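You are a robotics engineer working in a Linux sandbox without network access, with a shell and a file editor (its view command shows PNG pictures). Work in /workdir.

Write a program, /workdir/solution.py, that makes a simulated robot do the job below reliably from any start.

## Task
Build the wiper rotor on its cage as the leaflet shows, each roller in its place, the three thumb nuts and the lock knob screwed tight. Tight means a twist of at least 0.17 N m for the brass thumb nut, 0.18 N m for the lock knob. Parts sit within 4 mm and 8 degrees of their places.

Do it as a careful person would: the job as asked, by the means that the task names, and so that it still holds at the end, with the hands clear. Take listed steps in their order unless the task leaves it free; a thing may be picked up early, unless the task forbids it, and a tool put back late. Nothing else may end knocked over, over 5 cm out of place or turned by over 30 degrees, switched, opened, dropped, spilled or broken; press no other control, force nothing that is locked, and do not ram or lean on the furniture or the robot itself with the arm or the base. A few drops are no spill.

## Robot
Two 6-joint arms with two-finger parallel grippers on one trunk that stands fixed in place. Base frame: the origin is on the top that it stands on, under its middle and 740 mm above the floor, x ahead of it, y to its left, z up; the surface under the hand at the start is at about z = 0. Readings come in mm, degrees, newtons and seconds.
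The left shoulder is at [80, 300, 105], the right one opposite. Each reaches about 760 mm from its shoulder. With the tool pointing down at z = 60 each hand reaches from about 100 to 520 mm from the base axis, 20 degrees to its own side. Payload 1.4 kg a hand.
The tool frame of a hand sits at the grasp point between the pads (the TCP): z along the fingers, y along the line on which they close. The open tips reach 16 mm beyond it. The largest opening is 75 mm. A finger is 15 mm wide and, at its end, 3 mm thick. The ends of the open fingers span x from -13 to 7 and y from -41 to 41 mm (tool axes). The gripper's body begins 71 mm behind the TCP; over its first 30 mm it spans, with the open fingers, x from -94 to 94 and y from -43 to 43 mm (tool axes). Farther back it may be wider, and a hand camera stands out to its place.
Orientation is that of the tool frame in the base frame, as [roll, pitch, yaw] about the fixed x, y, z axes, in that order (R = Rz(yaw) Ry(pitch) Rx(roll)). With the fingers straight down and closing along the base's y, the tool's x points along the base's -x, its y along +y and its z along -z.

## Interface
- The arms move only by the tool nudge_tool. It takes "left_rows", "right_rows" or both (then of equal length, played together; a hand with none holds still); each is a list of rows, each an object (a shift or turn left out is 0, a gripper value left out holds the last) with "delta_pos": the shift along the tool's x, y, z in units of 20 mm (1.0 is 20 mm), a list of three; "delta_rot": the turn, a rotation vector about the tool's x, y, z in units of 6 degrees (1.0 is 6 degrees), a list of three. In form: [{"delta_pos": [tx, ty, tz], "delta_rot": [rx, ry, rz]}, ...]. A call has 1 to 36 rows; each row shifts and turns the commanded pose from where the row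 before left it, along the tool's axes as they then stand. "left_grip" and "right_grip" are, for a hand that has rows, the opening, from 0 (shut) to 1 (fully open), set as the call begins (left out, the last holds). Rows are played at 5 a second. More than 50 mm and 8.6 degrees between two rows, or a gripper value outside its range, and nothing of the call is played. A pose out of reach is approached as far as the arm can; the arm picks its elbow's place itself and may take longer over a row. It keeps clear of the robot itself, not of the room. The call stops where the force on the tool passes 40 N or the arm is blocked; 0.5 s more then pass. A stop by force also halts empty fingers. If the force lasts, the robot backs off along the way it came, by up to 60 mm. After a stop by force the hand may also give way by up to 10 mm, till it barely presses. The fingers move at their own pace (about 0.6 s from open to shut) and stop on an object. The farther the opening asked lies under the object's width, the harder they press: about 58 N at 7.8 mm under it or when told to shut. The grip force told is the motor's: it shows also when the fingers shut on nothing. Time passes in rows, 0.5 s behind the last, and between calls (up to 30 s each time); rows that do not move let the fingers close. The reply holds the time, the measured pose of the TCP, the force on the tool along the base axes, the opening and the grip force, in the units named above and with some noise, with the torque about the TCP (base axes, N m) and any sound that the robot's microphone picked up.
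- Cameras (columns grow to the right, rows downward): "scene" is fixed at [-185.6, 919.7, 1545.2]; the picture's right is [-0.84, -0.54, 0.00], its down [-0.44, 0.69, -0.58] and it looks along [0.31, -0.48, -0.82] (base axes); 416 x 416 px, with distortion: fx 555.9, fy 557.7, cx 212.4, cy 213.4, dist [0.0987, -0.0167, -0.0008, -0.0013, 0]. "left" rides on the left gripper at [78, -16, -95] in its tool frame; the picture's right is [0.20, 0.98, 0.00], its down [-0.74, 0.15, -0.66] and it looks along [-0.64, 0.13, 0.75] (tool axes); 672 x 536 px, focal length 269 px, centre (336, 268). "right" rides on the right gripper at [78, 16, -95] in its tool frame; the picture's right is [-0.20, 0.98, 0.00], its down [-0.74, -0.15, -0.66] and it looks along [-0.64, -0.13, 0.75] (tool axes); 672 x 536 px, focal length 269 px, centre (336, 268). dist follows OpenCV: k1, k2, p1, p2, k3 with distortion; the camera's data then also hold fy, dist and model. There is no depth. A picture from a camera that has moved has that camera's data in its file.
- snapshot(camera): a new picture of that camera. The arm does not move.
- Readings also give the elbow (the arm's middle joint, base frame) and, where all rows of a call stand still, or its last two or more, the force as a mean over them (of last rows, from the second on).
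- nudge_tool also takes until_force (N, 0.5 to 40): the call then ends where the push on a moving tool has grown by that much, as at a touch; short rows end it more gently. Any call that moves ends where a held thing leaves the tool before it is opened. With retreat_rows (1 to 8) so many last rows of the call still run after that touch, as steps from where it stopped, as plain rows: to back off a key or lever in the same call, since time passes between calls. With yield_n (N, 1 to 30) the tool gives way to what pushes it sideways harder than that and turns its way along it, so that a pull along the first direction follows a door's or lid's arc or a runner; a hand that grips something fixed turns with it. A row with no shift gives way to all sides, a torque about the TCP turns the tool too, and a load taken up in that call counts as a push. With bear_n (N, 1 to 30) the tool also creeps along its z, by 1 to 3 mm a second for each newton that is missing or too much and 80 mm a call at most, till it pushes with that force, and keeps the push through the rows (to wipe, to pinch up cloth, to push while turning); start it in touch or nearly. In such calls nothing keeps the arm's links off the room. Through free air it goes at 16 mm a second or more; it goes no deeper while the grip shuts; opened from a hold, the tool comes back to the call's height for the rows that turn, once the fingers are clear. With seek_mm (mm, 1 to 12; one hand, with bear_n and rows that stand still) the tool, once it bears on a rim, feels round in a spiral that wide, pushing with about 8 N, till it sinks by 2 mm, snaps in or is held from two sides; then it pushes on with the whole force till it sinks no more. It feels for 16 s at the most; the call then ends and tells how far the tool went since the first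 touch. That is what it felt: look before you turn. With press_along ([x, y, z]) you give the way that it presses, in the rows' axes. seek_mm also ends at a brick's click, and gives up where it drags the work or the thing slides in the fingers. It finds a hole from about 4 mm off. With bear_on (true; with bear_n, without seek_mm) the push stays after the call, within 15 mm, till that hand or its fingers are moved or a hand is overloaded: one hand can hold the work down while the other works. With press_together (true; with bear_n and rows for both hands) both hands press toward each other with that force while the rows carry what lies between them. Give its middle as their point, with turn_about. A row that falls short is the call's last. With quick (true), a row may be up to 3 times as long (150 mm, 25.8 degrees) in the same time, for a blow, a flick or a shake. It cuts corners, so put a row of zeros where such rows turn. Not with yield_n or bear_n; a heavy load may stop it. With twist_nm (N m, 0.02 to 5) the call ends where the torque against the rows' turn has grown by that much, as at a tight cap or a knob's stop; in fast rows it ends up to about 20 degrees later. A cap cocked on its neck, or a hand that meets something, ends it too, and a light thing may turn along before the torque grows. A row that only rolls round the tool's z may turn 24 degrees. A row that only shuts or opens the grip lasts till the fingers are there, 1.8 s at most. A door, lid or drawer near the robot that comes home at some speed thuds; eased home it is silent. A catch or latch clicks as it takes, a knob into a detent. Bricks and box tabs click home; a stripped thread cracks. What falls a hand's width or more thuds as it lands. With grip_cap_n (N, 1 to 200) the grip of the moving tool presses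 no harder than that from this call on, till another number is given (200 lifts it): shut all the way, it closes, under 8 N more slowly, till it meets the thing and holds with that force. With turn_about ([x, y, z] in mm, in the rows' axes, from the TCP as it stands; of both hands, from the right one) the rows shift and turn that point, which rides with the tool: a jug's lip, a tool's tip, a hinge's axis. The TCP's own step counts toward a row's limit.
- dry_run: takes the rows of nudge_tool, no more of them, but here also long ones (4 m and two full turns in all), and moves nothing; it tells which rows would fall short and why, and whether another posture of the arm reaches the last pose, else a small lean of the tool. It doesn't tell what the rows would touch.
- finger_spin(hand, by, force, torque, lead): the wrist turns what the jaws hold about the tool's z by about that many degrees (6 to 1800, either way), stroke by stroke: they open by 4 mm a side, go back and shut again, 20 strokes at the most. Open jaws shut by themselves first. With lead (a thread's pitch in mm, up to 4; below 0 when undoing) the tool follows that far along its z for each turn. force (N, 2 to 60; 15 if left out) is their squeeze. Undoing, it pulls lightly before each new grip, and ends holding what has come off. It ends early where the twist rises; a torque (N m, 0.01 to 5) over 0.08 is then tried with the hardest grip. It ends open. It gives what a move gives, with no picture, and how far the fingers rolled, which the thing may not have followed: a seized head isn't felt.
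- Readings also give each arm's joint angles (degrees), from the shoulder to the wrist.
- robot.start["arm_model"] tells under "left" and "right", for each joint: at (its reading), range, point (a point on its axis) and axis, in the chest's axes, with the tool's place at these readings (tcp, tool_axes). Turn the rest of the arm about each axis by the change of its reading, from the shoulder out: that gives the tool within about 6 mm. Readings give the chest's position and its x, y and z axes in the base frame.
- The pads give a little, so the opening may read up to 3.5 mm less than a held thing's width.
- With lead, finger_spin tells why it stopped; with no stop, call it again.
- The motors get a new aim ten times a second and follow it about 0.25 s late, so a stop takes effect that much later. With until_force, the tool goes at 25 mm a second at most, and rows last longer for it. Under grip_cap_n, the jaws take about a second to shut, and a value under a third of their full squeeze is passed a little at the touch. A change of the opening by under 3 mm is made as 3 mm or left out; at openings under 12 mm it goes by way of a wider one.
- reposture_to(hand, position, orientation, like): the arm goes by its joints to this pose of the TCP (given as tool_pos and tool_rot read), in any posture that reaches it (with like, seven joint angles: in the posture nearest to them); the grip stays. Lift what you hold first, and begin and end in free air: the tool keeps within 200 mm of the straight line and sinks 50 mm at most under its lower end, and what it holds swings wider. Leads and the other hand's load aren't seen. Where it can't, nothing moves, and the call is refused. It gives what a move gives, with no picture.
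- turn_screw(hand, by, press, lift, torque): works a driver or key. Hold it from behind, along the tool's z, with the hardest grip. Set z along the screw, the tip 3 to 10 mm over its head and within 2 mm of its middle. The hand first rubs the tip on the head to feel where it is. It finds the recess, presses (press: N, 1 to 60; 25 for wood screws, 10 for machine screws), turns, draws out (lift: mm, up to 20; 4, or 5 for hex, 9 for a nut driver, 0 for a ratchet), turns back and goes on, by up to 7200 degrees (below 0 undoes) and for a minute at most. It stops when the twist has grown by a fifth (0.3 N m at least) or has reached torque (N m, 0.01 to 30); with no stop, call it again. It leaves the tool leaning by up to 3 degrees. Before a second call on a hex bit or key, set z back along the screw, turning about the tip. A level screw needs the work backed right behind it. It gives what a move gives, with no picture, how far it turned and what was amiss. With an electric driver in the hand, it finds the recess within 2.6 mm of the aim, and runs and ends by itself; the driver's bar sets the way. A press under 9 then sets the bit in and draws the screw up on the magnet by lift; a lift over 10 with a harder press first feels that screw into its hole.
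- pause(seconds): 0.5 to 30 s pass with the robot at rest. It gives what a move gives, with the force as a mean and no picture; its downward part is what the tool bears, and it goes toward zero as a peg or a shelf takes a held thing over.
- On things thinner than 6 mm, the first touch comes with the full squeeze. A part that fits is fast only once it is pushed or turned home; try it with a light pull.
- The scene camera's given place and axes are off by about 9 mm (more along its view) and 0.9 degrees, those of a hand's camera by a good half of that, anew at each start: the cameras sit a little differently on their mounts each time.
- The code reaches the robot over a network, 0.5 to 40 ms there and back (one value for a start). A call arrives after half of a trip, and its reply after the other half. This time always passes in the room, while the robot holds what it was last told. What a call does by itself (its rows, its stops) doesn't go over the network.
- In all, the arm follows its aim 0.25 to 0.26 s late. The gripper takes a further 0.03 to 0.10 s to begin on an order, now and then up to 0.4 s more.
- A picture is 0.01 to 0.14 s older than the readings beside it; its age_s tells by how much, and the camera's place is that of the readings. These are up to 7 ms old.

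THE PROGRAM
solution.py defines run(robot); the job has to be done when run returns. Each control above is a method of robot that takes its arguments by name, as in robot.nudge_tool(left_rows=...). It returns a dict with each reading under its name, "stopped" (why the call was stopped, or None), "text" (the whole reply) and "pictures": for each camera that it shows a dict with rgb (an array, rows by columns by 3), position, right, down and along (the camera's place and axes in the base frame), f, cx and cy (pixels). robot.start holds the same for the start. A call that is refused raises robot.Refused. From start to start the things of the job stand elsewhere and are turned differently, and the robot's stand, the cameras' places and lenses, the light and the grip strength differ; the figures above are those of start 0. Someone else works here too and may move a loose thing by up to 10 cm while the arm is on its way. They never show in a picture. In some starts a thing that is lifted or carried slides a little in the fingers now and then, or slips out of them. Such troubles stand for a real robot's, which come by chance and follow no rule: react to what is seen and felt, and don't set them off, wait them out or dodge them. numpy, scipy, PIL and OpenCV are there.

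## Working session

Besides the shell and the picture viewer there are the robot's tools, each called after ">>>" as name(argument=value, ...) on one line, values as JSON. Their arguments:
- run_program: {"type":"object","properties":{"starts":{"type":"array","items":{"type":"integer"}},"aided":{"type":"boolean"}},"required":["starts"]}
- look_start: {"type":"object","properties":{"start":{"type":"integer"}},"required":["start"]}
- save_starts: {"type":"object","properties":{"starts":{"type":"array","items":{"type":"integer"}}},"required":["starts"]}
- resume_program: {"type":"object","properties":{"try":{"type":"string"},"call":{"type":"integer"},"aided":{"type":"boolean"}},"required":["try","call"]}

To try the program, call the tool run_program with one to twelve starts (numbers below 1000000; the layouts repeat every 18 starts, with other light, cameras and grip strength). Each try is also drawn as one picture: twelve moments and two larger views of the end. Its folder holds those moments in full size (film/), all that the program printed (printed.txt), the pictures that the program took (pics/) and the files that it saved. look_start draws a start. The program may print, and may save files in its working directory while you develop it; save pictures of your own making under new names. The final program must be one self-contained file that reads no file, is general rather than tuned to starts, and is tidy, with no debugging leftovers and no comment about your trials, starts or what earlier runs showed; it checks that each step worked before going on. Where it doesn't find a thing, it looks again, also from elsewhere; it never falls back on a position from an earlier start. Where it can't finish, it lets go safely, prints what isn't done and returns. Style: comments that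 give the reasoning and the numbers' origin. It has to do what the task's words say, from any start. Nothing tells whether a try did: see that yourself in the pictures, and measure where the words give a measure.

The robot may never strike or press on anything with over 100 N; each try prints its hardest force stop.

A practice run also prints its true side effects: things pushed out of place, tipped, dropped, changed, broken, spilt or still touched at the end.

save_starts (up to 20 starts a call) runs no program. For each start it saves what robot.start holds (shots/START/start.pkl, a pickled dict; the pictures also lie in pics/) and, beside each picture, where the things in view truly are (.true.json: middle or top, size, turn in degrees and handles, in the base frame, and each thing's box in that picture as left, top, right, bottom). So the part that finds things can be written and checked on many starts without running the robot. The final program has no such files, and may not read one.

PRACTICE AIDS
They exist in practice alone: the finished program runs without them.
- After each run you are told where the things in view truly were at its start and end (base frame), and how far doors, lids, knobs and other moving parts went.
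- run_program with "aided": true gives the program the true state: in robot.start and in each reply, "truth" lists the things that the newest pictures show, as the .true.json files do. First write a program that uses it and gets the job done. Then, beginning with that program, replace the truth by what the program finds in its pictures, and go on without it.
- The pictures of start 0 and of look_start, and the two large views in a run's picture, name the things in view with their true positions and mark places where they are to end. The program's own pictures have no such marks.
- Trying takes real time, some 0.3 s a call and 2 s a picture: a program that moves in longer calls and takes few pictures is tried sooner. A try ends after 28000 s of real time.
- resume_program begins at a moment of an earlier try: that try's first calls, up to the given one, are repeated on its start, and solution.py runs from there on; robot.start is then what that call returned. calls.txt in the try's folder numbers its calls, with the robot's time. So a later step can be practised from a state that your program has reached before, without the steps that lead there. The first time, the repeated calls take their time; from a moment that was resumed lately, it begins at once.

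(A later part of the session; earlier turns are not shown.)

```bash
cd /workdir && cat src/a_head.py src/b_arm.py src/c_see.py
```

```text
"""Builds the wiper rotor on its cage.

All lengths are in mm and all angles in degrees.  The "world" frame is that of
the jig: its origin lies on the table under the middle of the cage, x points to
the green dot and z up.  Poses are 4 x 4 matrices.
"""
import itertools
import math
import re

import cv2
import numpy as np
from scipy import ndimage
from scipy.spatial import ConvexHull, cKDTree


class Failed(Exception):
    """A step did not work; the text says which."""


class Blocked(Failed):
    """A move was given up before it began."""


class Lost(Failed):
    """A search of the whole table was in vain."""


# ---------------------------------------------------------------- geometry

X, Y, Z = np.eye(3)


def unit(v):
    return v / (np.linalg.norm(v, axis=-1, keepdims=True) + 1e-12)


def rmat(rotation_vector):
    return cv2.Rodrigues(np.radians(np.asarray(rotation_vector, float)))[0]


def rvec(matrix):
    return np.degrees(cv2.Rodrigues(np.ascontiguousarray(matrix[:3, :3]))[0].ravel())


def pose(at=(0, 0, 0), turn=None):
    T = np.eye(4)
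    T[:3, 3] = at
    if turn is not None:
        T[:3, :3] = turn
    return T


def inv(T):
    return pose(-T[:3, :3].T @ T[:3, 3], T[:3, :3].T)


def apply(T, points):
    return np.asarray(points, float) @ T[:3, :3].T + T[:3, 3]


def shifted(T, by):
    return pose(T[:3, 3] + by, T[:3, :3])


def twisted(T, twist, about=None):
    """T turned by twist[3:] about a point (its own origin if none is given), then shifted by twist[:3]."""
    about = T[:3, 3] if about is None else about
    R = rmat(twist[3:])
    return pose(about + R @ (T[:3, 3] - about) + twist[:3], R @ T[:3, :3])


def between(A, B):
    """The twist that takes pose A to pose B."""
    return np.r_[B[:3, 3] - A[:3, 3], rvec(B[:3, :3] @ A[:3, :3].T)]


def angle(a, b):
    return math.degrees(math.acos(np.clip(unit(a) @ unit(b), -1, 1)))


def from_line(points, a, b):
    """How far each point is from the straight piece between a and b."""
    share = np.clip((points - a) @ (b - a) / ((b - a) @ (b - a)), 0, 1)
    return np.linalg.norm(points - a - share[:, None] * (b - a), axis=1)


def heading(v):
    return math.degrees(math.atan2(v[1], v[0]))


def wrap(a, period=360):
    return (a + period / 2) % period - period / 2


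def polar(radius, bearing, z=0.0):
    return np.array([radius * math.cos(math.radians(bearing)), radius * math.sin(math.radians(bearing)), z])


def tool_turn(bearing, pitch, roll=0.0):
    """Fingers down, then leant by pitch so that they point toward the bearing; the camera hangs behind."""
    return rmat(Z * bearing) @ rmat(-Y * pitch) @ rmat(Z * roll) @ np.diag([-1.0, 1.0, -1.0])


# ---------------------------------------------------------------- the arms

# Joint ranges and link lengths are those of robot.start["arm_model"].  Of its seven readings the
# third is a dummy that stays at 0; it is left out here.
LOW = np.array([-148.0, -88, 2, -88, 2, -118])
HIGH = np.array([173.0, 118, 175, 88, 178, 118])
UPPER_ARM, FOREARM, WRIST = 264.0, np.array([245.0, 0, 60]), 74.0
HAND = np.array([166.3, 0, -44])  # wrist centre to TCP, along and across the last axis
TO_TOOL = rmat(Y * 90)
PARKED = np.array([-60.0, -5, 80, 85, 90, 0])  # swung outward, with the hand well above the table

# Where an arm truly is differs from its readings by: the place of its foot (6 numbers), a zero
# error of each joint (6), a sag of each joint under gravity (6, degrees per N m) and the place
# of its camera on the hand (6).  These are fitted to pictures, from the following means and spreads.
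FOOT, ZERO, SAG, MOUNT = slice(0, 6), slice(6, 12), slice(12, 18), slice(18, 24)
ERROR_MEAN = np.r_[np.zeros(12), 0, 0.03, 0.06, 0.4, 1.0, 0.5, np.zeros(6)]
ERROR_SPREAD = np.array([60, 60, 8, 0.7, 0.7, 4, 0.01, 2.5, 2.5, 2.5, 2.5, 2.5,
                         0.01, 0.02, 0.03, 0.1, 0.3, 0.5, 4, 4, 4, 0.5, 0.5, 0.5])


class Arm:
    """The geometry of one arm: as the robot reckons it (base frame) and as it truly is (world frame)."""

    def __init__(self, side, mount):
        self.side = side  # 1 left, -1 right
        self.shoulder = np.array([60, 300.0 * side, 105])
        self.told_mount = mount
        self.errors = ERROR_MEAN.copy()
        self.placement = np.eye(4)  # base frame to world, roughly; the FOOT errors refine it
        self.parked = self.chain(PARKED)[0]

    def chain(self, q):
        """The joints' places, their axes and the tool's pose, in the base frame."""
        s = self.side
        R1 = rmat(Z * -s * q[0])
        R2 = R1 @ rmat(Y * q[1])
        R3 = R1 @ rmat(Y * (q[1] + q[2] - 90))
        R4 = R1 @ rmat(Y * (q[1] + q[2] + q[3] - 90))
        R5 = R4 @ rmat(Z * s * (q[4] - 90))
        R6 = R5 @ rmat(X * -s * q[5])
        places = np.cumsum([self.shoulder, 20 * R1[:, 0], UPPER_ARM * R2[:, 2], R3 @ FOREARM,
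                            WRIST * R4[:, 0], np.zeros(3)], axis=0)
        axes = np.array([-s * Z, R1[:, 1], R1[:, 1], R1[:, 1], s * R4[:, 2], -s * R5[:, 0]])
        return places, axes, pose(places[5] + R6 @ HAND, R6 @ TO_TOOL)

    def read_pose(self, q):
        return self.chain(q)[2]

    def read_joints(self, T):
        """The joint angles for a tool pose in the base frame (elbow up), or None where it is too far."""
        R6 = T[:3, :3] @ TO_TOOL.T
        w = T[:3, 3] - R6 @ HAND - self.shoulder
        swing = heading(w)
        M = rmat(Z * -swing) @ R6
        dip = math.atan2(-M[2, 0], M[0, 0])
        out = math.hypot(w[0], w[1]) - 20 - WRIST * math.cos(dip)
        up = w[2] + WRIST * math.sin(dip)
        a, b, c = UPPER_ARM, np.linalg.norm(FOREARM), math.hypot(out, up)
        if not abs(a - b) < c < a + b:
            return None
        q2 = 90 - math.degrees(math.atan2(up, out) + math.acos((a * a + c * c - b * b) / (2 * a * c)))
        q3 = 180 - math.degrees(math.acos((a * a + b * b - c * c) / (2 * a * b)) - math.atan2(FOREARM[2], FOREARM[0]))
        s = self.side
        return np.array([-s * swing, q2, q3, math.degrees(dip) - q2 - q3 + 90,
                         90 + s * math.degrees(math.asin(np.clip(M[1, 0], -1, 1))),
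                         -s * math.degrees(math.atan2(-M[1, 2], M[1, 1]))])

    def gravity(self, q):
        """The torque of gravity on each joint, N m.  The masses are rough; the SAG numbers scale them."""
        p, axes, T = self.chain(q)
        middles = np.array([(p[1] + p[2]) / 2, (p[2] + p[3]) / 2, (p[3] + p[4]) / 2, p[4], apply(T, [-40, 0, -90])])
        weights = 9.81e-3 * np.array([1.2, 1.0, 0.45, 0.4, 0.7])
        levers = np.array([weights[first:] @ (middles[first:] - p[j]) for j, first in enumerate((0, 0, 1, 2, 3, 4))])
        return axes[:, 1] * levers[:, 0] - axes[:, 0] * levers[:, 1]

    def foot(self, errors=None):
        e = self.errors if errors is None else errors
        return twisted(self.placement, e[FOOT], apply(self.placement, self.shoulder))

    def true_joints(self, q, errors=None):
        e = self.errors if errors is None else errors
        return q + e[ZERO] + e[SAG] * self.gravity(q)

    def tool(self, q, errors=None):
        """Where the tool truly is, in the world, when the joints read q."""
        return self.foot(errors) @ self.read_pose(self.true_joints(q, errors))

    def mount(self, errors=None):
        return twisted(self.told_mount, (self.errors if errors is None else errors)[MOUNT])

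    def camera(self, q, errors=None):
        return self.tool(q, errors) @ self.mount(errors)

    def solve(self, T, margin=2.0):
        """The readings at which the tool truly has the world pose T; None if that is too near a limit."""
        wanted = self.read_joints(inv(self.foot()) @ T)
        if wanted is None:
            return None
        q = wanted - self.errors[ZERO]
        for _ in range(2):
            q = q + wanted - self.true_joints(q)
        # Below 32 degrees the elbow is so straight that small steps of the tool need large ones of it.
        return q if room(q) >= margin and q[2] > 32 else None


def room(q):
    """How far the joints are from their nearest limit."""
    return min((q - LOW).min(), (HIGH - q).min())


# ---------------------------------------------------------------- shapes and their edges in pictures


def circle(radius, z, at=(0, 0), count=None):
    """Points on a level circle, each with its tangent (rows of six numbers)."""
    count = count or int(np.clip(radius * 2, 8, 48))
    a = (np.arange(count) + 0.5) * 2 * np.pi / count
    return np.c_[at[0] + radius * np.cos(a), at[1] + radius * np.sin(a), np.full(count, z), -np.sin(a), np.cos(a), 0 * a]


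def segment(a, b, count):
    a, b = np.asarray(a, float), np.asarray(b, float)
    t = (np.arange(count)[:, None] + 1) / (count + 1)
    return np.c_[a + t * (b - a), np.tile(unit(b - a), (count, 1))]


def polygon(corners, z, spacing):
    corners = np.c_[corners, np.full(len(corners), z)]
    return np.vstack([segment(a, b, max(2, int(np.linalg.norm(b - a) / spacing)))
                      for a, b in zip(corners, np.roll(corners, -1, axis=0))])


def drum(radius, bottom, top, bore=0.0, at=(0, 0)):
    return [at[0], at[1], radius, bottom, top, bore]


class Shape:
    """A body made of upright cylinders ("drums"), with further edges and cylinders that only hide things."""

    def __init__(self, drums=(), edges=(), fillers=()):
        self.drums = np.reshape(drums, (-1, 6)).astype(float)
        self.solids = np.reshape(list(drums) + list(fillers), (-1, 6)).astype(float)
        edges = list(edges)
        for x, y, radius, bottom, top, bore in self.drums:
            edges += [circle(r, z, (x, y)) for r in (radius, bore) if r for z in (bottom, top)]
        self.edges = np.vstack(edges)

    def outline(self, eye):
        """The fixed edges and the two flanks of each drum as seen from the eye (own frame)."""
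        rows = [self.edges]
        for x, y, radius, bottom, top, _ in self.drums:
            away = math.hypot(eye[0] - x, eye[1] - y)
            if away > radius and top - bottom > 5:
                facing, half = heading(eye - [x, y, 0]), math.degrees(math.acos(radius / away))
                for bearing in (facing - half, facing + half):
                    foot = polar(radius, bearing) + [x, y, 0]
                    rows.append(segment(foot + Z * bottom, foot + Z * top, int(np.clip((top - bottom) / 3, 3, 16))))
        return np.vstack(rows)

    def hides(self, points, eye):
        """Whether the body lies between each point and the eye.  It is shrunk a little, to spare its own edges."""
        x, y, radius, bottom, top, bore = self.solids.T
        ray = (eye - points)[:, :, None] + 1e-9
        ox, oy = points[:, 0:1] - x, points[:, 1:2] - y
        a = ray[:, 0] ** 2 + ray[:, 1] ** 2
        b = ox * ray[:, 0] + oy * ray[:, 1]
        c = ox ** 2 + oy ** 2
        root = np.sqrt(np.maximum(b * b - a * (c - (radius - 0.3) ** 2), 0))
        low, high = (bottom + 0.3 - points[:, 2:3]) / ray[:, 2], (top - 0.3 - points[:, 2:3]) / ray[:, 2]
        enter = np.maximum(np.maximum((-b - root) / a, np.minimum(low, high)), 0)
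        leave = np.minimum(np.minimum((-b + root) / a, np.maximum(low, high)), 1)
        through_bore = np.maximum((a * enter + 2 * b) * enter, (a * leave + 2 * b) * leave) + c < (bore + 0.3) ** 2
        return ((leave > enter) & ~(through_bore & (bore > 0))).any(axis=1)


class Thing:
    def __init__(self, kind, shape, T):
        self.kind, self.shape, self.T = kind, shape, T

    @property
    def at(self):
        return self.T[:3, 3]

    def ball(self):
        """The middle and the radius of a ball that holds all of it."""
        solids = self.shape.solids
        middle = (solids[:, 3].min() + solids[:, 4].max()) / 2
        return apply(self.T, Z * middle), math.hypot((np.hypot(*solids[:, :2].T) + solids[:, 2]).max(), solids[:, 4].max() - middle)

    def hides(self, points, eye):
        back = inv(self.T)
        return self.shape.hides(apply(back, points), apply(back, eye))


# The mat covers most of each picture.  Each picture is scaled so that the mat takes this colour, which
# takes out the camera's gain and colour cast.
MAT_COLOUR = np.array([83, 118, 100], np.float32)
# The ranges of redness, blueness and lightness (see View) that each material showed under many lights.
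COLOURS = {"mat": [(-0.48, -0.22), (-0.28, -0.04), (-0.9, 0.5)],
           "white": [(-0.14, 0.1), (-0.17, 0.1), (0.05, 9)],
           "steel": [(-0.14, 0.1), (-0.14, 0.1), (-0.45, 9)],
           "black": [(-0.2, 0.1), (-0.13, 0.1), (-9, 0.1)],
           "brown": [(0.1, 0.55), (-0.5, -0.1), (-9, 0.15)],
           "tan": [(0.02, 0.22), (-0.42, -0.14), (-0.1, 9)],
           "brass": [(-0.3, 0.4), (-9, -0.42), (-9, 9)],
           "blue": [(-9, -0.12), (0.12, 9), (-9, 9)],
           "grey": [(-0.17, 0.17), (-0.2, 0.2), (-9, 9)],
           "red dot": [(0.6, 9), (-0.3, 0.3), (-9, 9)],
           "yellow dot": [(0.05, 0.45), (-9, -0.55), (0.05, 9)]}


class View:
    """One picture of a hand's camera, with the readings at which it was taken."""

    def __init__(self, arm, q, gap, picture):
        self.arm, self.q, self.gap = arm, q, gap
        rgb = np.asarray(picture["rgb"], np.float32)
        # Many views are kept at a time, so they are packed: grey levels in 64ths, and one bit for each colour.
        self.fine = (64 * rgb).astype(np.int16)
        self.colours = np.zeros(rgb.shape[:2], np.uint16)
        self.size = np.array(rgb.shape[1::-1])
        self.f = picture["f"]
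        self.centre = np.array([picture["cx"], picture["cy"]]) - 0.5
        smooth = cv2.GaussianBlur(rgb, (0, 0), 0.7) + 4
        few = smooth[::3, ::3].reshape(-1, 3)
        green = few[(few[:, 1] > 1.2 * few[:, 0]) & (few[:, 1] > 1.03 * few[:, 2]) & (few[:, 1] > 40)]
        self.mat = np.median(green, axis=0) if len(green) > 300 else MAT_COLOUR
        logs = np.log(smooth * (MAT_COLOUR / self.mat))
        # Redness and blueness are log ratios to green and so do not change in a shadow; lightness is 0 for the mat.
        red, blue, light = logs[..., 0] - logs[..., 1], logs[..., 2] - logs[..., 1], logs[..., 1] - math.log(MAT_COLOUR[1])
        for bit, (colour, ranges) in enumerate(COLOURS.items()):
            mask = np.all([(low < value) & (value < high) for value, (low, high) in zip((red, blue, light), ranges)], axis=0)
            if colour in ("tan", "brass"):
                # A face that is overexposed turns pale yellow.
                mask |= (rgb[..., 0] > 245) & (blue < -0.1)
            self.colours[mask] += 1 << bit
        self.update()

    def coloured(self, colour):
        return (self.colours >> list(COLOURS).index(colour) & 1).astype(np.uint8)

    def update(self, slack=np.zeros(6)):
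        """Takes the camera's pose from the arm's present calibration; slack is what this one picture adds."""
        self.slack = slack
        self.T = twisted(self.arm.camera(self.q), slack)
        self.open = np.ones(self.colours.shape, np.uint8)
        for corners in gripper_outline(self.gap) + [box((14, -94), (-64, 64), (-66, -125))]:
            pixels, _ = self.project(apply(self.tool, corners))
            cv2.fillConvexPoly(self.open, cv2.convexHull(np.round(pixels).astype(np.int32)), 0)
        self.open = cv2.erode(self.open, np.ones((5, 5), np.uint8), borderValue=0)

    @property
    def eye(self):
        return self.T[:3, 3]

    @property
    def tool(self):
        return self.T @ inv(self.arm.mount())

    def project(self, points):
        local = (points - self.eye) @ self.T[:3, :3]
        return local[..., :2] / np.maximum(local[..., 2:], 5) * self.f + self.centre, local[..., 2]

    def rays(self, pixels):
        flat = (np.asarray(pixels, float) - self.centre) / self.f
        return np.concatenate([flat, np.ones(flat.shape[:-1] + (1,))], axis=-1) @ self.T[:3, :3].T

    def on_level(self, pixels, z):
        """Where the pixels' rays meet the height z; rays that do not go down end far away."""
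        rays = self.rays(pixels)
        return self.eye + rays * (z - self.eye[2]) / np.minimum(rays[..., 2:], -1e-3)

    def shows(self, points):
        pixels, depth = self.project(points)
        return ((pixels > 3) & (pixels < self.size - 4)).all(axis=-1) & (depth > 20)

    def locate(self, points):
        """The pixel (row, column) of each point, and whether it is in the picture and clear of the gripper."""
        pixels, depth = self.project(points)
        column, row = np.moveaxis(np.clip(np.round(pixels), 0, self.size - 1).astype(int), -1, 0)
        return (row, column), (self.open[row, column] > 0) & (depth > 20)


class Match:
    """The edges of a thing, each paired with the nearest strong edge of a picture within reach (pixels)."""

    def __init__(self, view, thing, reach, others=(), masked=True):
        rows = thing.shape.outline(apply(inv(thing.T), view.eye))
        points, tangents = apply(thing.T, rows[:, :3]), rows[:, 3:] @ thing.T[:3, :3].T
        # What is in or at the camera's own hand is not "masked": the outline of the fingers does not hide it.
        keep = np.flatnonzero(view.locate(points)[1] if masked else view.shows(points))
        for other in [thing] + [o for o in others if o is not thing and in_the_way(o, thing, view.eye)]:
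            keep = keep[~other.hides(points[keep], view.eye)]
        points, tangents = points[keep], tangents[keep]
        pixels, depth = view.project(points)
        along = unit(view.project(points + 0.1 * tangents)[0] - pixels)
        across = along[:, ::-1] * [1, -1]
        self.points, self.pixels, self.reach = points, pixels, reach
        self.offset, self.strength = self.search(view, pixels, along, across, reach)
        # How the edge moves across itself in the picture when its point moves in the world.
        flat = (pixels - view.centre) / view.f
        local = np.c_[across, -(across * flat).sum(axis=1)] * (view.f / depth)[:, None]
        self.gradient = local @ view.T[:3, :3].T
        self.outward = np.sign((across * (pixels - view.project(thing.ball()[0])[0])).sum(axis=1))

    @staticmethod
    def search(view, pixels, along, across, reach):
        if not len(pixels):
            return np.zeros(0), np.zeros(0)
        steps = np.arange(-reach - 1, reach + 1.01, 0.5)
        profile = 0
        for aside in (-0.7, 0, 0.7):
            grid = ((pixels + aside * along)[:, None] + steps[:, None] * across[:, None]).astype(np.float32)
            profile = profile + cv2.remap(view.fine, grid[..., 0], grid[..., 1], cv2.INTER_CUBIC,
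                                          borderMode=cv2.BORDER_REPLICATE) / np.float32(3 * 64)
        # Grey levels tell how plain an edge is.  But a lens blurs light, not grey levels (gamma 2.2), which moves
        # the steepest point to the dark side; shading on round parts moves it back.  A power of 1.7 suits both.
        contrast, slope = (np.linalg.norm(p[:, 2:] - p[:, :-2], axis=2) for p in (profile, np.maximum(profile, 0) ** 1.7))
        contrast = contrast[:, 1:-1] * (MAT_COLOUR[1] / view.mat[1])
        before, here, after, steps = slope[:, :-2], slope[:, 1:-1], slope[:, 2:], steps[2:-2]
        # A contrast of 40 grey levels a pixel is a plain edge; a stronger one farther off is no better.
        score = (here >= before) * (here >= after) * np.minimum(contrast, 40) * np.exp(-0.5 * (steps / (0.6 * reach)) ** 2)
        best = np.arange(len(pixels)), score.argmax(axis=1)
        a, b, c = before[best], here[best], after[best]
        offset = steps[best[1]] + np.clip(0.25 * (a - c) / np.minimum(a - 2 * b + c, -1e-6), -0.5, 0.5)
        return offset, np.where((score[best] > 0) & (contrast[best] > 7), np.minimum(contrast[best] / 30, 1), 0)

    def weights(self):
        """Far pairs count less (Cauchy).  Neighbouring pairs share their errors, so all count as 25 at most."""
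        noise = max(0.4, self.reach / 5)
        w = self.strength / (1 + (self.offset / (1.2 * noise)) ** 2)
        return w * min(1, 25 / (w.sum() + 1e-9)) / noise ** 2

    def rows(self, about):
        """The change of each edge's place for a twist of the thing about a point."""
        return np.c_[self.gradient, np.radians(np.cross(self.points - about, self.gradient))]

    def agreement(self, within=1.0):
        """How many of the edges that should show do show where they should (weak ones count less)."""
        return float((np.minimum(2 * self.strength, 1) * (abs(self.offset) < within)).sum())


def in_the_way(other, thing, eye):
    """A quick test whether the other thing could hide some of this one."""
    (a, size_a), (b, size_b) = other.ball(), thing.ball()
    wide = [math.degrees(math.asin(min(1, size / np.linalg.norm(at - eye)))) for at, size in ((a, size_a), (b, size_b))]
    return angle(a - eye, b - eye) < sum(wide)


class Equations:
    """Weighted least squares, gathered term by term."""

    def __init__(self, count):
        self.H, self.g = np.zeros((count, count)), np.zeros(count)

    def add(self, index, rows, wanted, weights):
        weighted = rows.T * weights
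        self.H[np.ix_(index, index)] += weighted @ rows
        self.g[index] += weighted @ wanted

    def add_edges(self, index, rows, match):
        """Blur and shading swell or shrink a thing's whole outline by 0.3 pixels or so; that is left free."""
        weights = match.weights()
        self.add(index, rows, match.offset, weights)
        swell = weights * match.outward
        self.add(index, (swell @ rows)[None], np.array([swell @ match.offset]), -1 / (weights.sum() + 0.3 ** -2))

    def expect(self, index, wanted, spread):
        self.add(index, np.eye(len(index)), wanted, 1 / np.asarray(spread, float) ** 2)

    def solve(self):
        return np.linalg.solve(self.H, self.g)


def share_of(matches, within):
    """The share of the edges that agree with the pictures.  A few may do so by chance, so fewer than 25 count as 25."""
    return sum(match.agreement(within) for match in matches) / max(sum(len(match.offset) for match in matches), 25)


def fit(part, starts, views, spread, others, axes=np.eye(3), masked=True, reaches=(4, 3, 2, 2)):
    """Fits a part to its edges in the views.  Returns the share of them that then agree, and the part as fitted.

    The spread (a twist, in the given axes) says how far it may be from where it is thought to be.  Round parts
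    have many edges side by side, and a fit can catch on the wrong ones; so it is begun from the four most
    promising of the poses in "starts".
    """
    index, to_axes = np.arange(6), np.kron(np.eye(2), axes.T)

    def promise(T):
        return share_of([Match(view, part.kind.at(T), 3, others, masked) for view in views[:3]], 2)

    def refined(T):
        for reach in reaches:
            equations = Equations(6)
            equations.add(index, to_axes, to_axes @ between(T, part.T), np.asarray(spread, float) ** -2)
            matches = [Match(view, part.kind.at(T), reach, others, masked) for view in views]
            for match in matches:
                equations.add_edges(index, match.rows(T[:3, 3]), match)
            T = twisted(T, equations.solve())
        return share_of(matches, 1), part.kind.at(T)

    return max(map(refined, sorted(starts, key=promise, reverse=True)[:4]), key=lambda pair: pair[0])


def grid(radius, spacing):
    """The points of a square grid that lie within a circle."""
    steps = np.arange(-(radius // spacing), radius // spacing + 1) * spacing
    return [(a, b) for a in steps for b in steps if math.hypot(a, b) <= radius + 0.1]


def around(T, radius, spacing):
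    return [shifted(T, [x, y, 0]) for x, y in grid(radius, spacing)]
```

```bash
cd /workdir && cat src/g_survey.py src/h_find.py
```

```text
# ---------------------------------------------------------------- the first look round

# The camera looks straight down from about 420 mm; the first joint then sweeps it over the table.
SURVEY_POSTURE = np.array([0.0, -3, 82, 86, 50, 90])
SURVEY_SWINGS = np.arange(-125, 44, 28)


def sweep(swings):
    return [SURVEY_POSTURE + [swing, 0, 0, 0, 0, 0] for swing in swings]


def raise_hand(hand):
    """Straight up from the start, where the fingers may hang between the rods; the tool leans as reach demands."""
    T = hand.goal
    hand.line(pose([T[0, 3], T[1, 3], 240], tool_turn(0, 22)))


def first_obstacles(hand, other):
    """Before the table is known, all of it counts as high as the rods, and its far side as a wall (the leaflet)."""
    x, y = np.mgrid[-200:700:12, -900:900:12].reshape(2, -1)
    lid = np.c_[x, y, np.full(x.size, ROD_TOP)][np.hypot(x - 60, abs(y) - 300) > 190]
    y, z = np.mgrid[-900:900:12, 180:400:12].reshape(2, -1)
    wall = np.c_[np.full(y.size, 600), y, z]
    # The first joints' zero errors of a few degrees turn each arm's idea of the base frame, so the trunk counts thicker.
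    others = [trunk_points(22), apply(inv(other.arm.foot()), arm_points(other.arm, other.q, other.gap))]
    return Obstacles([apply(hand.arm.foot(), points) for points in [lid, wall] + others])


def trunk_points(extra=0.0):
    """The trunk in the base frame: a pole that leans back, on a round foot."""
    foot, pole = (surface(Thing("trunk", Shape([drum(radius + extra, 0, top)]), np.eye(4)), 8) for radius, top in ((48, 35), (26, 700)))
    return np.vstack([foot, pole + pole[:, 2:] * (TRUNK_LEAN - Z)])


# The thin plate that the left arm stands on, in the base frame.
FOOT_PLATE = np.mgrid[24:97:6, 201:400:6, 1:2].reshape(3, -1).T


def arm_points(arm, q, gap):
    """Points all over an arm and its hand, in the world."""
    middles, radii = limb_balls(arm, q)
    skin = unit(box((-1, 0, 1), (-1, 0, 1), (-1, 0, 1)))
    corners = np.vstack(gripper_outline(gap) + [apply(arm.told_mount, CAMERA_BOX)])
    gripper = ((corners[:, None] + corners[None, ::3]) / 2).reshape(-1, 3)
    return np.vstack([(middles[:, None] + radii[:, None, None] * skin).reshape(-1, 3), apply(arm.tool(q), gripper)])


def pictures_from(hand, postures, obstacles, opening):
    """Pictures from those of the postures that the hand can get to."""
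    views = []
    for q in postures:
        try:
            hand.travel(q, obstacles, opening)
        except Blocked:
            continue
        views.append(hand.look())
    return views


def jig_postures(hand, obstacles, count):
    """Postures from which the jig shows above the fingers, as unlike each other as can be, in a short round."""
    chance = np.random.default_rng(1)
    middle, found = apply(inv(hand.arm.foot()), Z * 10), []
    for q in chance.uniform([-30, -25, 40, 25, 45, -105], [66, 50, 130, 85, 135, 105], (30000, 6)):
        jig = apply(inv(hand.arm.read_pose(q) @ hand.arm.told_mount), middle)
        if (150 < jig[2] and np.linalg.norm(jig) < 400 and abs(jig[0]) < 0.7 * jig[2] and -0.65 < jig[1] / jig[2] < -0.2
                and obstacles.clearance(hand.arm, q, 75) > 35):
            found.append(q)
        if len(found) == 80:
            break
    chosen = [hand.q]
    for _ in range(min(count, len(found))):
        chosen.append(max(found, key=lambda q: min(span(q, c) for c in chosen)))
    postures = [chosen.pop(0)]
    while chosen:
        postures.append(chosen.pop(int(np.argmin([span(postures[-1], q) for q in chosen]))))
    return postures[1:]


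def place_arm(arm, views):
    """Puts the arm roughly into the jig's frame, by the dots in the views."""
    sightings = [(view, dots) for view in views for dots in [find_dots(view)] if dots]
    places = np.array([T[:2, 3] for _, (_, T) in sightings])
    apart = np.linalg.norm(places[:, None] - places, axis=2)
    best = np.minimum(apart, 80).sum(axis=1).argmin()
    T = sightings[best][1][1]
    arm.placement = inv(pose([T[0, 3], T[1, 3], 0], T[:3, :3])) @ arm.placement
    calibrate_on_dots(arm, [(view, pixels) for (view, (pixels, _)), far in zip(sightings, apart[best]) if far < 80])
    for view in views:
        view.update()


def look_round(hand, other):
    """Surveys the table with shut fingers, which hide least, then calibrates the arm on close views of the jig."""
    views = []
    for swings in (SURVEY_SWINGS, SURVEY_SWINGS[:1:-1] - 14, SURVEY_SWINGS + 7):
        views += pictures_from(hand, sweep(swings), first_obstacles(hand, other), 0)
        if not any(map(find_dots, views)):
            continue
        place_arm(hand.arm, views)
        obstacles = first_obstacles(hand, other)
        close = pictures_from(hand, jig_postures(hand, obstacles, 8), obstacles, 75)
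        views += close
        hand.travel(PARKED, obstacles)
        place_arm(hand.arm, views)
        calibrate_on_edges(hand.arm, views, [], PLATE, (6, 5, 4, 3))
        calibrate_on_edges(hand.arm, views, close, JIG, (4, 3, 3, 2, 2))
        # A sound calibration puts four in five of the jig's edges within a pixel of where they show.
        if share_of([Match(view, JIG, 2) for view in close], 1) > 0.6:
            return views
    raise Failed(f"the {hand.name} arm could not be calibrated on the jig")


# ---------------------------------------------------------------- finding things on the table


class Patch:
    """A grid of cells over a piece of the table."""

    CELL = 3.0

    def __init__(self, low, high):
        self.x, self.y = np.mgrid[low[0]:high[0]:self.CELL, low[1]:high[1]:self.CELL]
        self.free = np.ones(self.x.shape, bool)  # where parts can be

    def from_above(self, view, image, z):
        """What an image of the view holds where each cell shows at the height z; 0 outside it."""
        lens = np.array([[view.f, 0, view.centre[0]], [0, view.f, view.centre[1]], [0, 0, 1]])
        back = inv(view.T)
        H = lens @ np.c_[back[:3, 1] * self.CELL, back[:3, 0] * self.CELL, apply(back, [self.x[0, 0], self.y[0, 0], z])]
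        depth = H[2, 0] * np.arange(self.x.shape[1]) + H[2, 1] * np.arange(self.x.shape[0])[:, None] + H[2, 2]
        return cv2.warpPerspective(image, H, self.x.shape[::-1], flags=cv2.INTER_NEAREST | cv2.WARP_INVERSE_MAP) * (depth > 30)

    def count(self, views, colour, z):
        """For each cell, how many views see it at the height z, and how many of them see the colour there."""
        marks = np.array([self.from_above(view, view.open * (1 + view.coloured(colour)), z) for view in views])
        return (marks > 0).sum(axis=0), (marks == 2).sum(axis=0)

    def near(self, at, radius):
        return np.hypot(self.x - at[0], self.y - at[1]) < radius

    def seen_from(self, T):
        """The cells' x and y in the frame T."""
        return np.moveaxis(apply(inv(T), np.dstack([self.x, self.y, 0 * self.x])), -1, 0)[:2]

    def within(self, T, across, along):
        """The cells in a rectangle of the frame T."""
        x, y = self.seen_from(T)
        return (x > across[0]) & (x < across[1]) & (y > along[0]) & (y < along[1])

    def relief(self, views):
        """How high things may stand on each cell: wherever a picture shows the mat, its line of sight is empty."""
        levels = np.array([4, 11, 18, 27, 37, 50, 65, 85, 110, 140, 175, 210, 250, 290])
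        seen, empty = np.swapaxes([self.count(views, "mat", z) for z in levels], 0, 1)
        # Shiny parts mirror the mat now and then, so of many pictures a few may disagree.
        return np.r_[0, levels[1:], 330][np.cumprod(empty <= seen // 8, axis=0).sum(axis=0)]

    def points(self, height):
        """Points on the tops and the walls of a map of heights."""
        height = ndimage.maximum_filter(height, 2)[::2, ::2]
        x, y, lowest = self.x[::2, ::2], self.y[::2, ::2], ndimage.minimum_filter(height, 3)
        points = [np.c_[x[height > 0], y[height > 0], height[height > 0]]]
        for z in range(3, 330, 7):
            wall = (lowest < z) & (z < height)
            points.append(np.c_[x[wall], y[wall], np.full(wall.sum(), z)])
        return np.vstack(points)

    def spots(self, votes, patterns, count):
        """The best places for any of the patterns (parts at the origin): votes on it, and none just round it.

        The votes are given for one level, that of its face, or for several, each of which then cuts a slice from it.
        """
        size = int((patterns[0].kind.size + 8) / self.CELL)
        cells = np.mgrid[-size:size + 1, -size:size + 1].reshape(2, -1).T * self.CELL
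        scores = np.zeros((len(patterns),) + self.x.shape)
        for (number, pattern), level in itertools.product(enumerate(patterns), votes):
            face = (on_face(pattern, cells) if len(votes) == 1 else in_slice(pattern, cells, level)).reshape(2 * size + 1, -1)
            away = ndimage.distance_transform_edt(~ndimage.binary_fill_holes(face), self.CELL)
            halo = (away > 3.5) & (away < 9.5)
            scores[number] += cv2.filter2D(votes[level], -1, face / face.sum() - 0.7 * halo / halo.sum()) / len(votes)
        score, which = scores.max(axis=0), scores.argmax(axis=0)
        peaks = np.argwhere((score == ndimage.maximum_filter(score, 7)) & (score > 0.2))
        best = sorted(map(tuple, peaks), key=lambda cell: -score[cell])[:count]
        return [shifted(patterns[which[cell]].T, [self.x[cell], self.y[cell], 0]) for cell in best]


def face_level(part):
    """The height at which a part's colour shows best: flanks mirror the mat, faces that look up do not."""
    if part.upright:
        return part.middle[2] + part.kind.face - part.kind.waist
    low, high = part.heights()
    return low + min(0.75 * (high - low), 25)


def on_face(part, places):
    """Which of the places the part covers, as seen from straight above."""
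    return part.hides(np.c_[places, np.full(len(places), -20.0)], part.middle + Z * 1e5)


def in_slice(part, places, z):
    """Which of the places lie in the part at the height z."""
    x, y, radius, bottom, top, _ = part.shape.solids.T
    a, b, c = apply(inv(part.T), np.c_[places, np.full(len(places), z)]).T[..., None]
    return ((np.hypot(a - x, b - y) < radius) & (bottom < c) & (c < top)).any(axis=1)


def colour_share(part, views):
    """How much of a part has its colour in the views: of its face or, as that may glare, of its whole skin."""
    places = part.middle[:2] + grid(part.kind.size, 2)
    places = places[on_face(part, places)]
    regions = np.c_[places, np.full(len(places), face_level(part))], surface(part, 4)
    shares = [max(view.coloured(part.kind.colour)[pixel][clear].mean() for pixel, clear in spots)
              for view in views for spots in [[view.locate(points) for points in regions]] if all(clear.any() for _, clear in spots)]
    return float(np.median(shares)) if shares else 0.0


def likeness(share, part, views):
    """How like the part the pictures look, from 0 to 1: by the share of its edges that show, and by its colour."""
    if part.sprawls:
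        # Its underside mirrors the mat, but its many edges are telling enough.
        return share
    return share * (0.4 + 0.6 * colour_share(part, views))


def behind_arm(view, arm, point):
    """Whether an arm hides a point: the camera's own up to the elbow, or the other one, which is parked."""
    own = arm is view.arm
    middles, radii = limb_balls(arm, view.q if own else PARKED)
    return (from_line(middles, view.eye, point) < radii - 8)[:16 if own else None].any()


def good_views(thing, views, count=5):
    """The views that show most of a thing, from near by."""
    points, arms = surface(thing, 9), {view.arm for view in views}
    shares = [view.locate(points)[1].mean() * (not any(behind_arm(view, arm, thing.at) for arm in arms)) for view in views]
    ranked = sorted(zip(shares, views), key=lambda pair: np.linalg.norm(pair[1].eye - thing.at) / (pair[0] + 0.01) ** 3)
    return [view for share, view in ranked if share > 0.6][:count]


ON_TABLE = np.array([8, 8, 0.5, 0.01, 0.01, 20])  # how far off a first guess of a part on the table may be
ANYHOW = np.array([8, 8, 8, 10, 10, 20])
CLOSE_BY = np.array([5, 5, 0.7, 0.01, 0.01, 5])  # the same for a part that has been found, in a new picture


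def on_plate(at, margin=0.0):
    return -80 - margin < at[0] < 75 + margin and abs(at[1]) < 85 + margin


def poses_by_edges(part, views):
    """The poses, near a rough place, in which a lying part's edges best run along those of the pictures."""
    shifts, fields = np.array([[x, y, 0] for x, y in grid(36, 3)]), []
    for view in views:
        smooth = cv2.GaussianBlur(view.fine / np.float32(64), (0, 0), 1)
        dx, dy = (cv2.Sobel(smooth, -1, *order) / 8 for order in ((1, 0), (0, 1)))
        # Doubling an edge's angle makes light-to-dark and dark-to-light alike; from 3 grey levels a pixel on it counts in full.
        field = np.dstack([(dy * dy - dx * dx).sum(axis=2), -2 * (dx * dy).sum(axis=2)])
        fields.append(cv2.GaussianBlur(field / (np.linalg.norm(field, axis=2, keepdims=True) + 3 ** 2), (0, 0), 1.5))
    scored = []
    # With one side on the jig's plate it is rolled by 8 degrees.
    for bearing, roll in itertools.product(range(0, 360, 8), (0, -8, 8)):
        turned = part.kind.resting(part.middle * [1, 1, 0], rmat(Z * bearing) @ rmat(-Y * part.tilt) @ rmat(Z * roll))
        agreements = []
        for view, field in zip(views, fields):
            rows = part.shape.outline(apply(inv(turned.T), view.eye))[::2]
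            rows = rows[~turned.hides(apply(turned.T, rows[:, :3]), view.eye)]
            points = apply(turned.T, rows[:, :3])
            a, b = unit(view.project(points + 0.1 * rows[:, 3:] @ turned.T[:3, :3].T)[0] - view.project(points)[0]).T
            pixel, clear = view.locate(points + shifts[:, None])
            agreements.append((field[pixel] * np.c_[a * a - b * b, 2 * a * b]).sum(axis=2) * clear)
        score = np.hstack(agreements).mean(axis=1)
        scored.append((score.max(), shifted(turned.T, shifts[score.argmax()])))
    return [T for _, T in sorted(scored, key=lambda pair: -pair[0])[:8]]


def examine(part, views, others, fallen):
    """Fits a part, from a rough pose, to the views.  Returns its likeness and the part as fitted."""
    kind, views = part.kind, good_views(part, views)
    # One picture may take a part that lies for one that stands, or the other way round.
    if len(views) < 1 + fallen:
        return 0.0, part
    # The ring often leans on its stand, and wide parts come to lean on anything when they fall; others on the jig.
    leaning = kind is RING or fallen and (kind.radius > 20 or on_plate(part.middle, kind.size / 2))
    spread = ANYHOW if leaning else ON_TABLE
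    # Of a spider that lies, the colour gives neither the turn nor more than a rough place.
    starts = poses_by_edges(part, views[:4]) if part.sprawls else around(part.T, 6, 3)
    share, part = fit(kind.at(starts[0]) if part.sprawls else part, starts, views, spread, others,
                      reaches=(10, 8, 6, 5, 4, 3, 2) if leaning else (4, 3, 2, 2))
    if kind in (RING, COUPLING):
        share, part = fit(part, [part.T @ pose(turn=rmat(Z * by)) for by in range(0, kind.period, 5)], views, spread, others)
    return likeness(share, part, views) * (1 if len(views) > 1 else 0.85), part


def candidates(kind, tilt, views, patch, others, fallen):
    """Parts of a kind that may rest on the patch with this tilt, each with its likeness."""
    whole_turn = 180 if kind.either_way else 360
    turns = range(0, whole_turn, 15) if tilt % 180 else range(0, 120, 10) if kind is SPIDER else [0]
    patterns = [kind.resting(Z * 7 * (kind is RING), rmat(Z * turn) @ rmat(-Y * tilt)) for turn in turns]
    # A spider that lies has no one face: its shaft slopes, and one of its arms stands up.
    levels = (9, 18, 27, 45, 65) if patterns[0].sprawls else [face_level(patterns[0])]
    plate, votes = patch.within(np.eye(4), (-80, 75), (-85, 85)), {}
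    for level in levels:
        seen, hits = np.where(plate, patch.count(views, kind.colour, level + 10), patch.count(views, kind.colour, level))
        votes[level] = patch.free * hits / np.maximum(seen, min(2, len(views)))
    parts = [kind.at(T) for T in patch.spots(votes, patterns, kind.count + 4)]
    return [examine(kind.at(shifted(part.T, Z * 10 * on_plate(part.middle))), views, others, fallen) for part in parts]


def other_way_up(part, view, others):
    """The part turned end for end, if that suits a close picture better; else None.

    Upside down, a nut shows nearly all the edges of an upright one and those of its hub as well.  So it is not the
    share of the edges that tells, but how many more of them show than fail to.
    """
    def evidence(thing):
        match = Match(view, thing, 2, others)
        return 2 * match.agreement() - len(match.offset)

    over = part.kind.resting(np.r_[part.middle[:2], part.heights()[0]], part.T[:3, :3] @ rmat(Y * 180))
    over = fit(over, around(over.T, 10, 2), [view], CLOSE_BY, others, reaches=(5, 4, 3, 2, 2))[1]
    return over if evidence(over) > evidence(part) else None


def overlap(a, b):
    """Whether two parts cannot both be where they are thought to be.  Under a spider that lies there is room."""
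    return a.sprawls == b.sprawls and np.linalg.norm((a.middle - b.middle)[:2]) < 0.6 * (min(a.kind.radius, 28) + min(b.kind.radius, 28))


def find_parts(wanted, views, patch, known, fallen=False):
    """Finds as many as it can of the wanted parts (a list of kinds); the best fit wins where two lie at one place."""
    scored = [pair for kind in KINDS if kind in wanted for tilt in (kind.tilts if fallen else [0])
              for pair in candidates(kind, tilt, views, patch, [JIG] + known, fallen)]
    found = []
    for score, part in sorted(scored, key=lambda pair: -pair[0]):
        missing = wanted.count(part.kind) > sum(other.kind is part.kind for other in found)
        if score > 0.55 and missing and not any(overlap(part, other) for other in found + known):
            part.score = score
            found.append(part)
    return found


def base_frame(hands):
    """Where the robot's base truly lies in the world, by the two shoulders."""
    left, right = (apply(hand.arm.foot(), hand.arm.shoulder) for hand in hands)
    turn = rmat(Z * (heading(left - right) - 90))
    return pose((left + right) / 2 * [1, 1, 0] - turn @ [60, 0, 0], turn)


def ground_points(views, patch, parts):
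    """Points all over the mat and the jig's plate, where a part that falls is likely to come to lie."""
    ground = (patch.count(views, "mat", 0)[1] > 0) | patch.within(np.eye(4), (-92, 86), (-97, 97))
    for part in parts:
        ground |= patch.near(part.at, part.kind.radius + 10)
    return np.c_[patch.x[ground], patch.y[ground]]


def fixed_points(views, patch, base, parts):
    """Points on everything that stays where it is: the robot, the jig, the ring's stand, the leaflet and the like."""
    height = patch.relief(views)
    # The jig and the robot have models of their own.  Beside its feet the robot hides the mat, and behind them the table ends.
    known = patch.within(np.eye(4), (-92, 86), (-97, 97)) | patch.within(base, (-900, 125), (-900, 900))
    for part in parts:
        known |= patch.near(part.at, part.kind.radius + 10)
    height[~ndimage.binary_opening((height > 0) & ~known, np.ones((3, 3)))] = 0
    # Where no mat shows behind a thing, the relief is as high as can be.  But only the leaflet, at the far side, is
    # tall, and it leans back from its foot by 30 degrees (taken as 27).
    seen, hits = patch.count(views, "white", 8)
    ahead, aside = patch.seen_from(base)
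    tall, strip = (height > 60) & (ahead > 450), ((aside - aside.min()) // 25).astype(int)
    foot = ndimage.minimum_filter1d(ndimage.minimum(np.where(tall, ahead, 999), strip, range(strip.max() + 1)), 3)
    height = np.minimum(height, np.where(tall, 6 + 2 * (ahead - foot[strip]), 60 * (seen > 0)))
    # The ring's stand is a white rectangle with rails 12 mm high; the ring hides some of it.
    white = ndimage.binary_opening((hits > 0.6 * seen) & ~patch.within(np.eye(4), (-85, 80), (-90, 90)), np.ones((2, 2)))
    for part in parts:
        if part.kind is not RING:
            white &= ~patch.near(part.at, part.kind.radius + 5)
    labels, _ = ndimage.label(ndimage.binary_dilation(white | (patch.count(views, "tan", 15)[1] > 0.5 * seen), iterations=2))
    for number, cells in enumerate(ndimage.find_objects(labels), 1):
        own = white & (labels == number)
        if own.sum() > 30 and 70 < max(labels[cells].shape) * patch.CELL < 220:
            height[ndimage.binary_dilation(labels == number, iterations=3)] = 0
            height[ndimage.find_objects(own.astype(int))[0]] = 12
    plate = np.mgrid[-80:76:5, -85:86:5, 3:11:7].reshape(3, -1).T
    return [patch.points(height), plate, surface(JIG, 4), apply(base, np.vstack([trunk_points(), FOOT_PLATE, FOOT_PLATE * [1, -1, 1]]))]
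```

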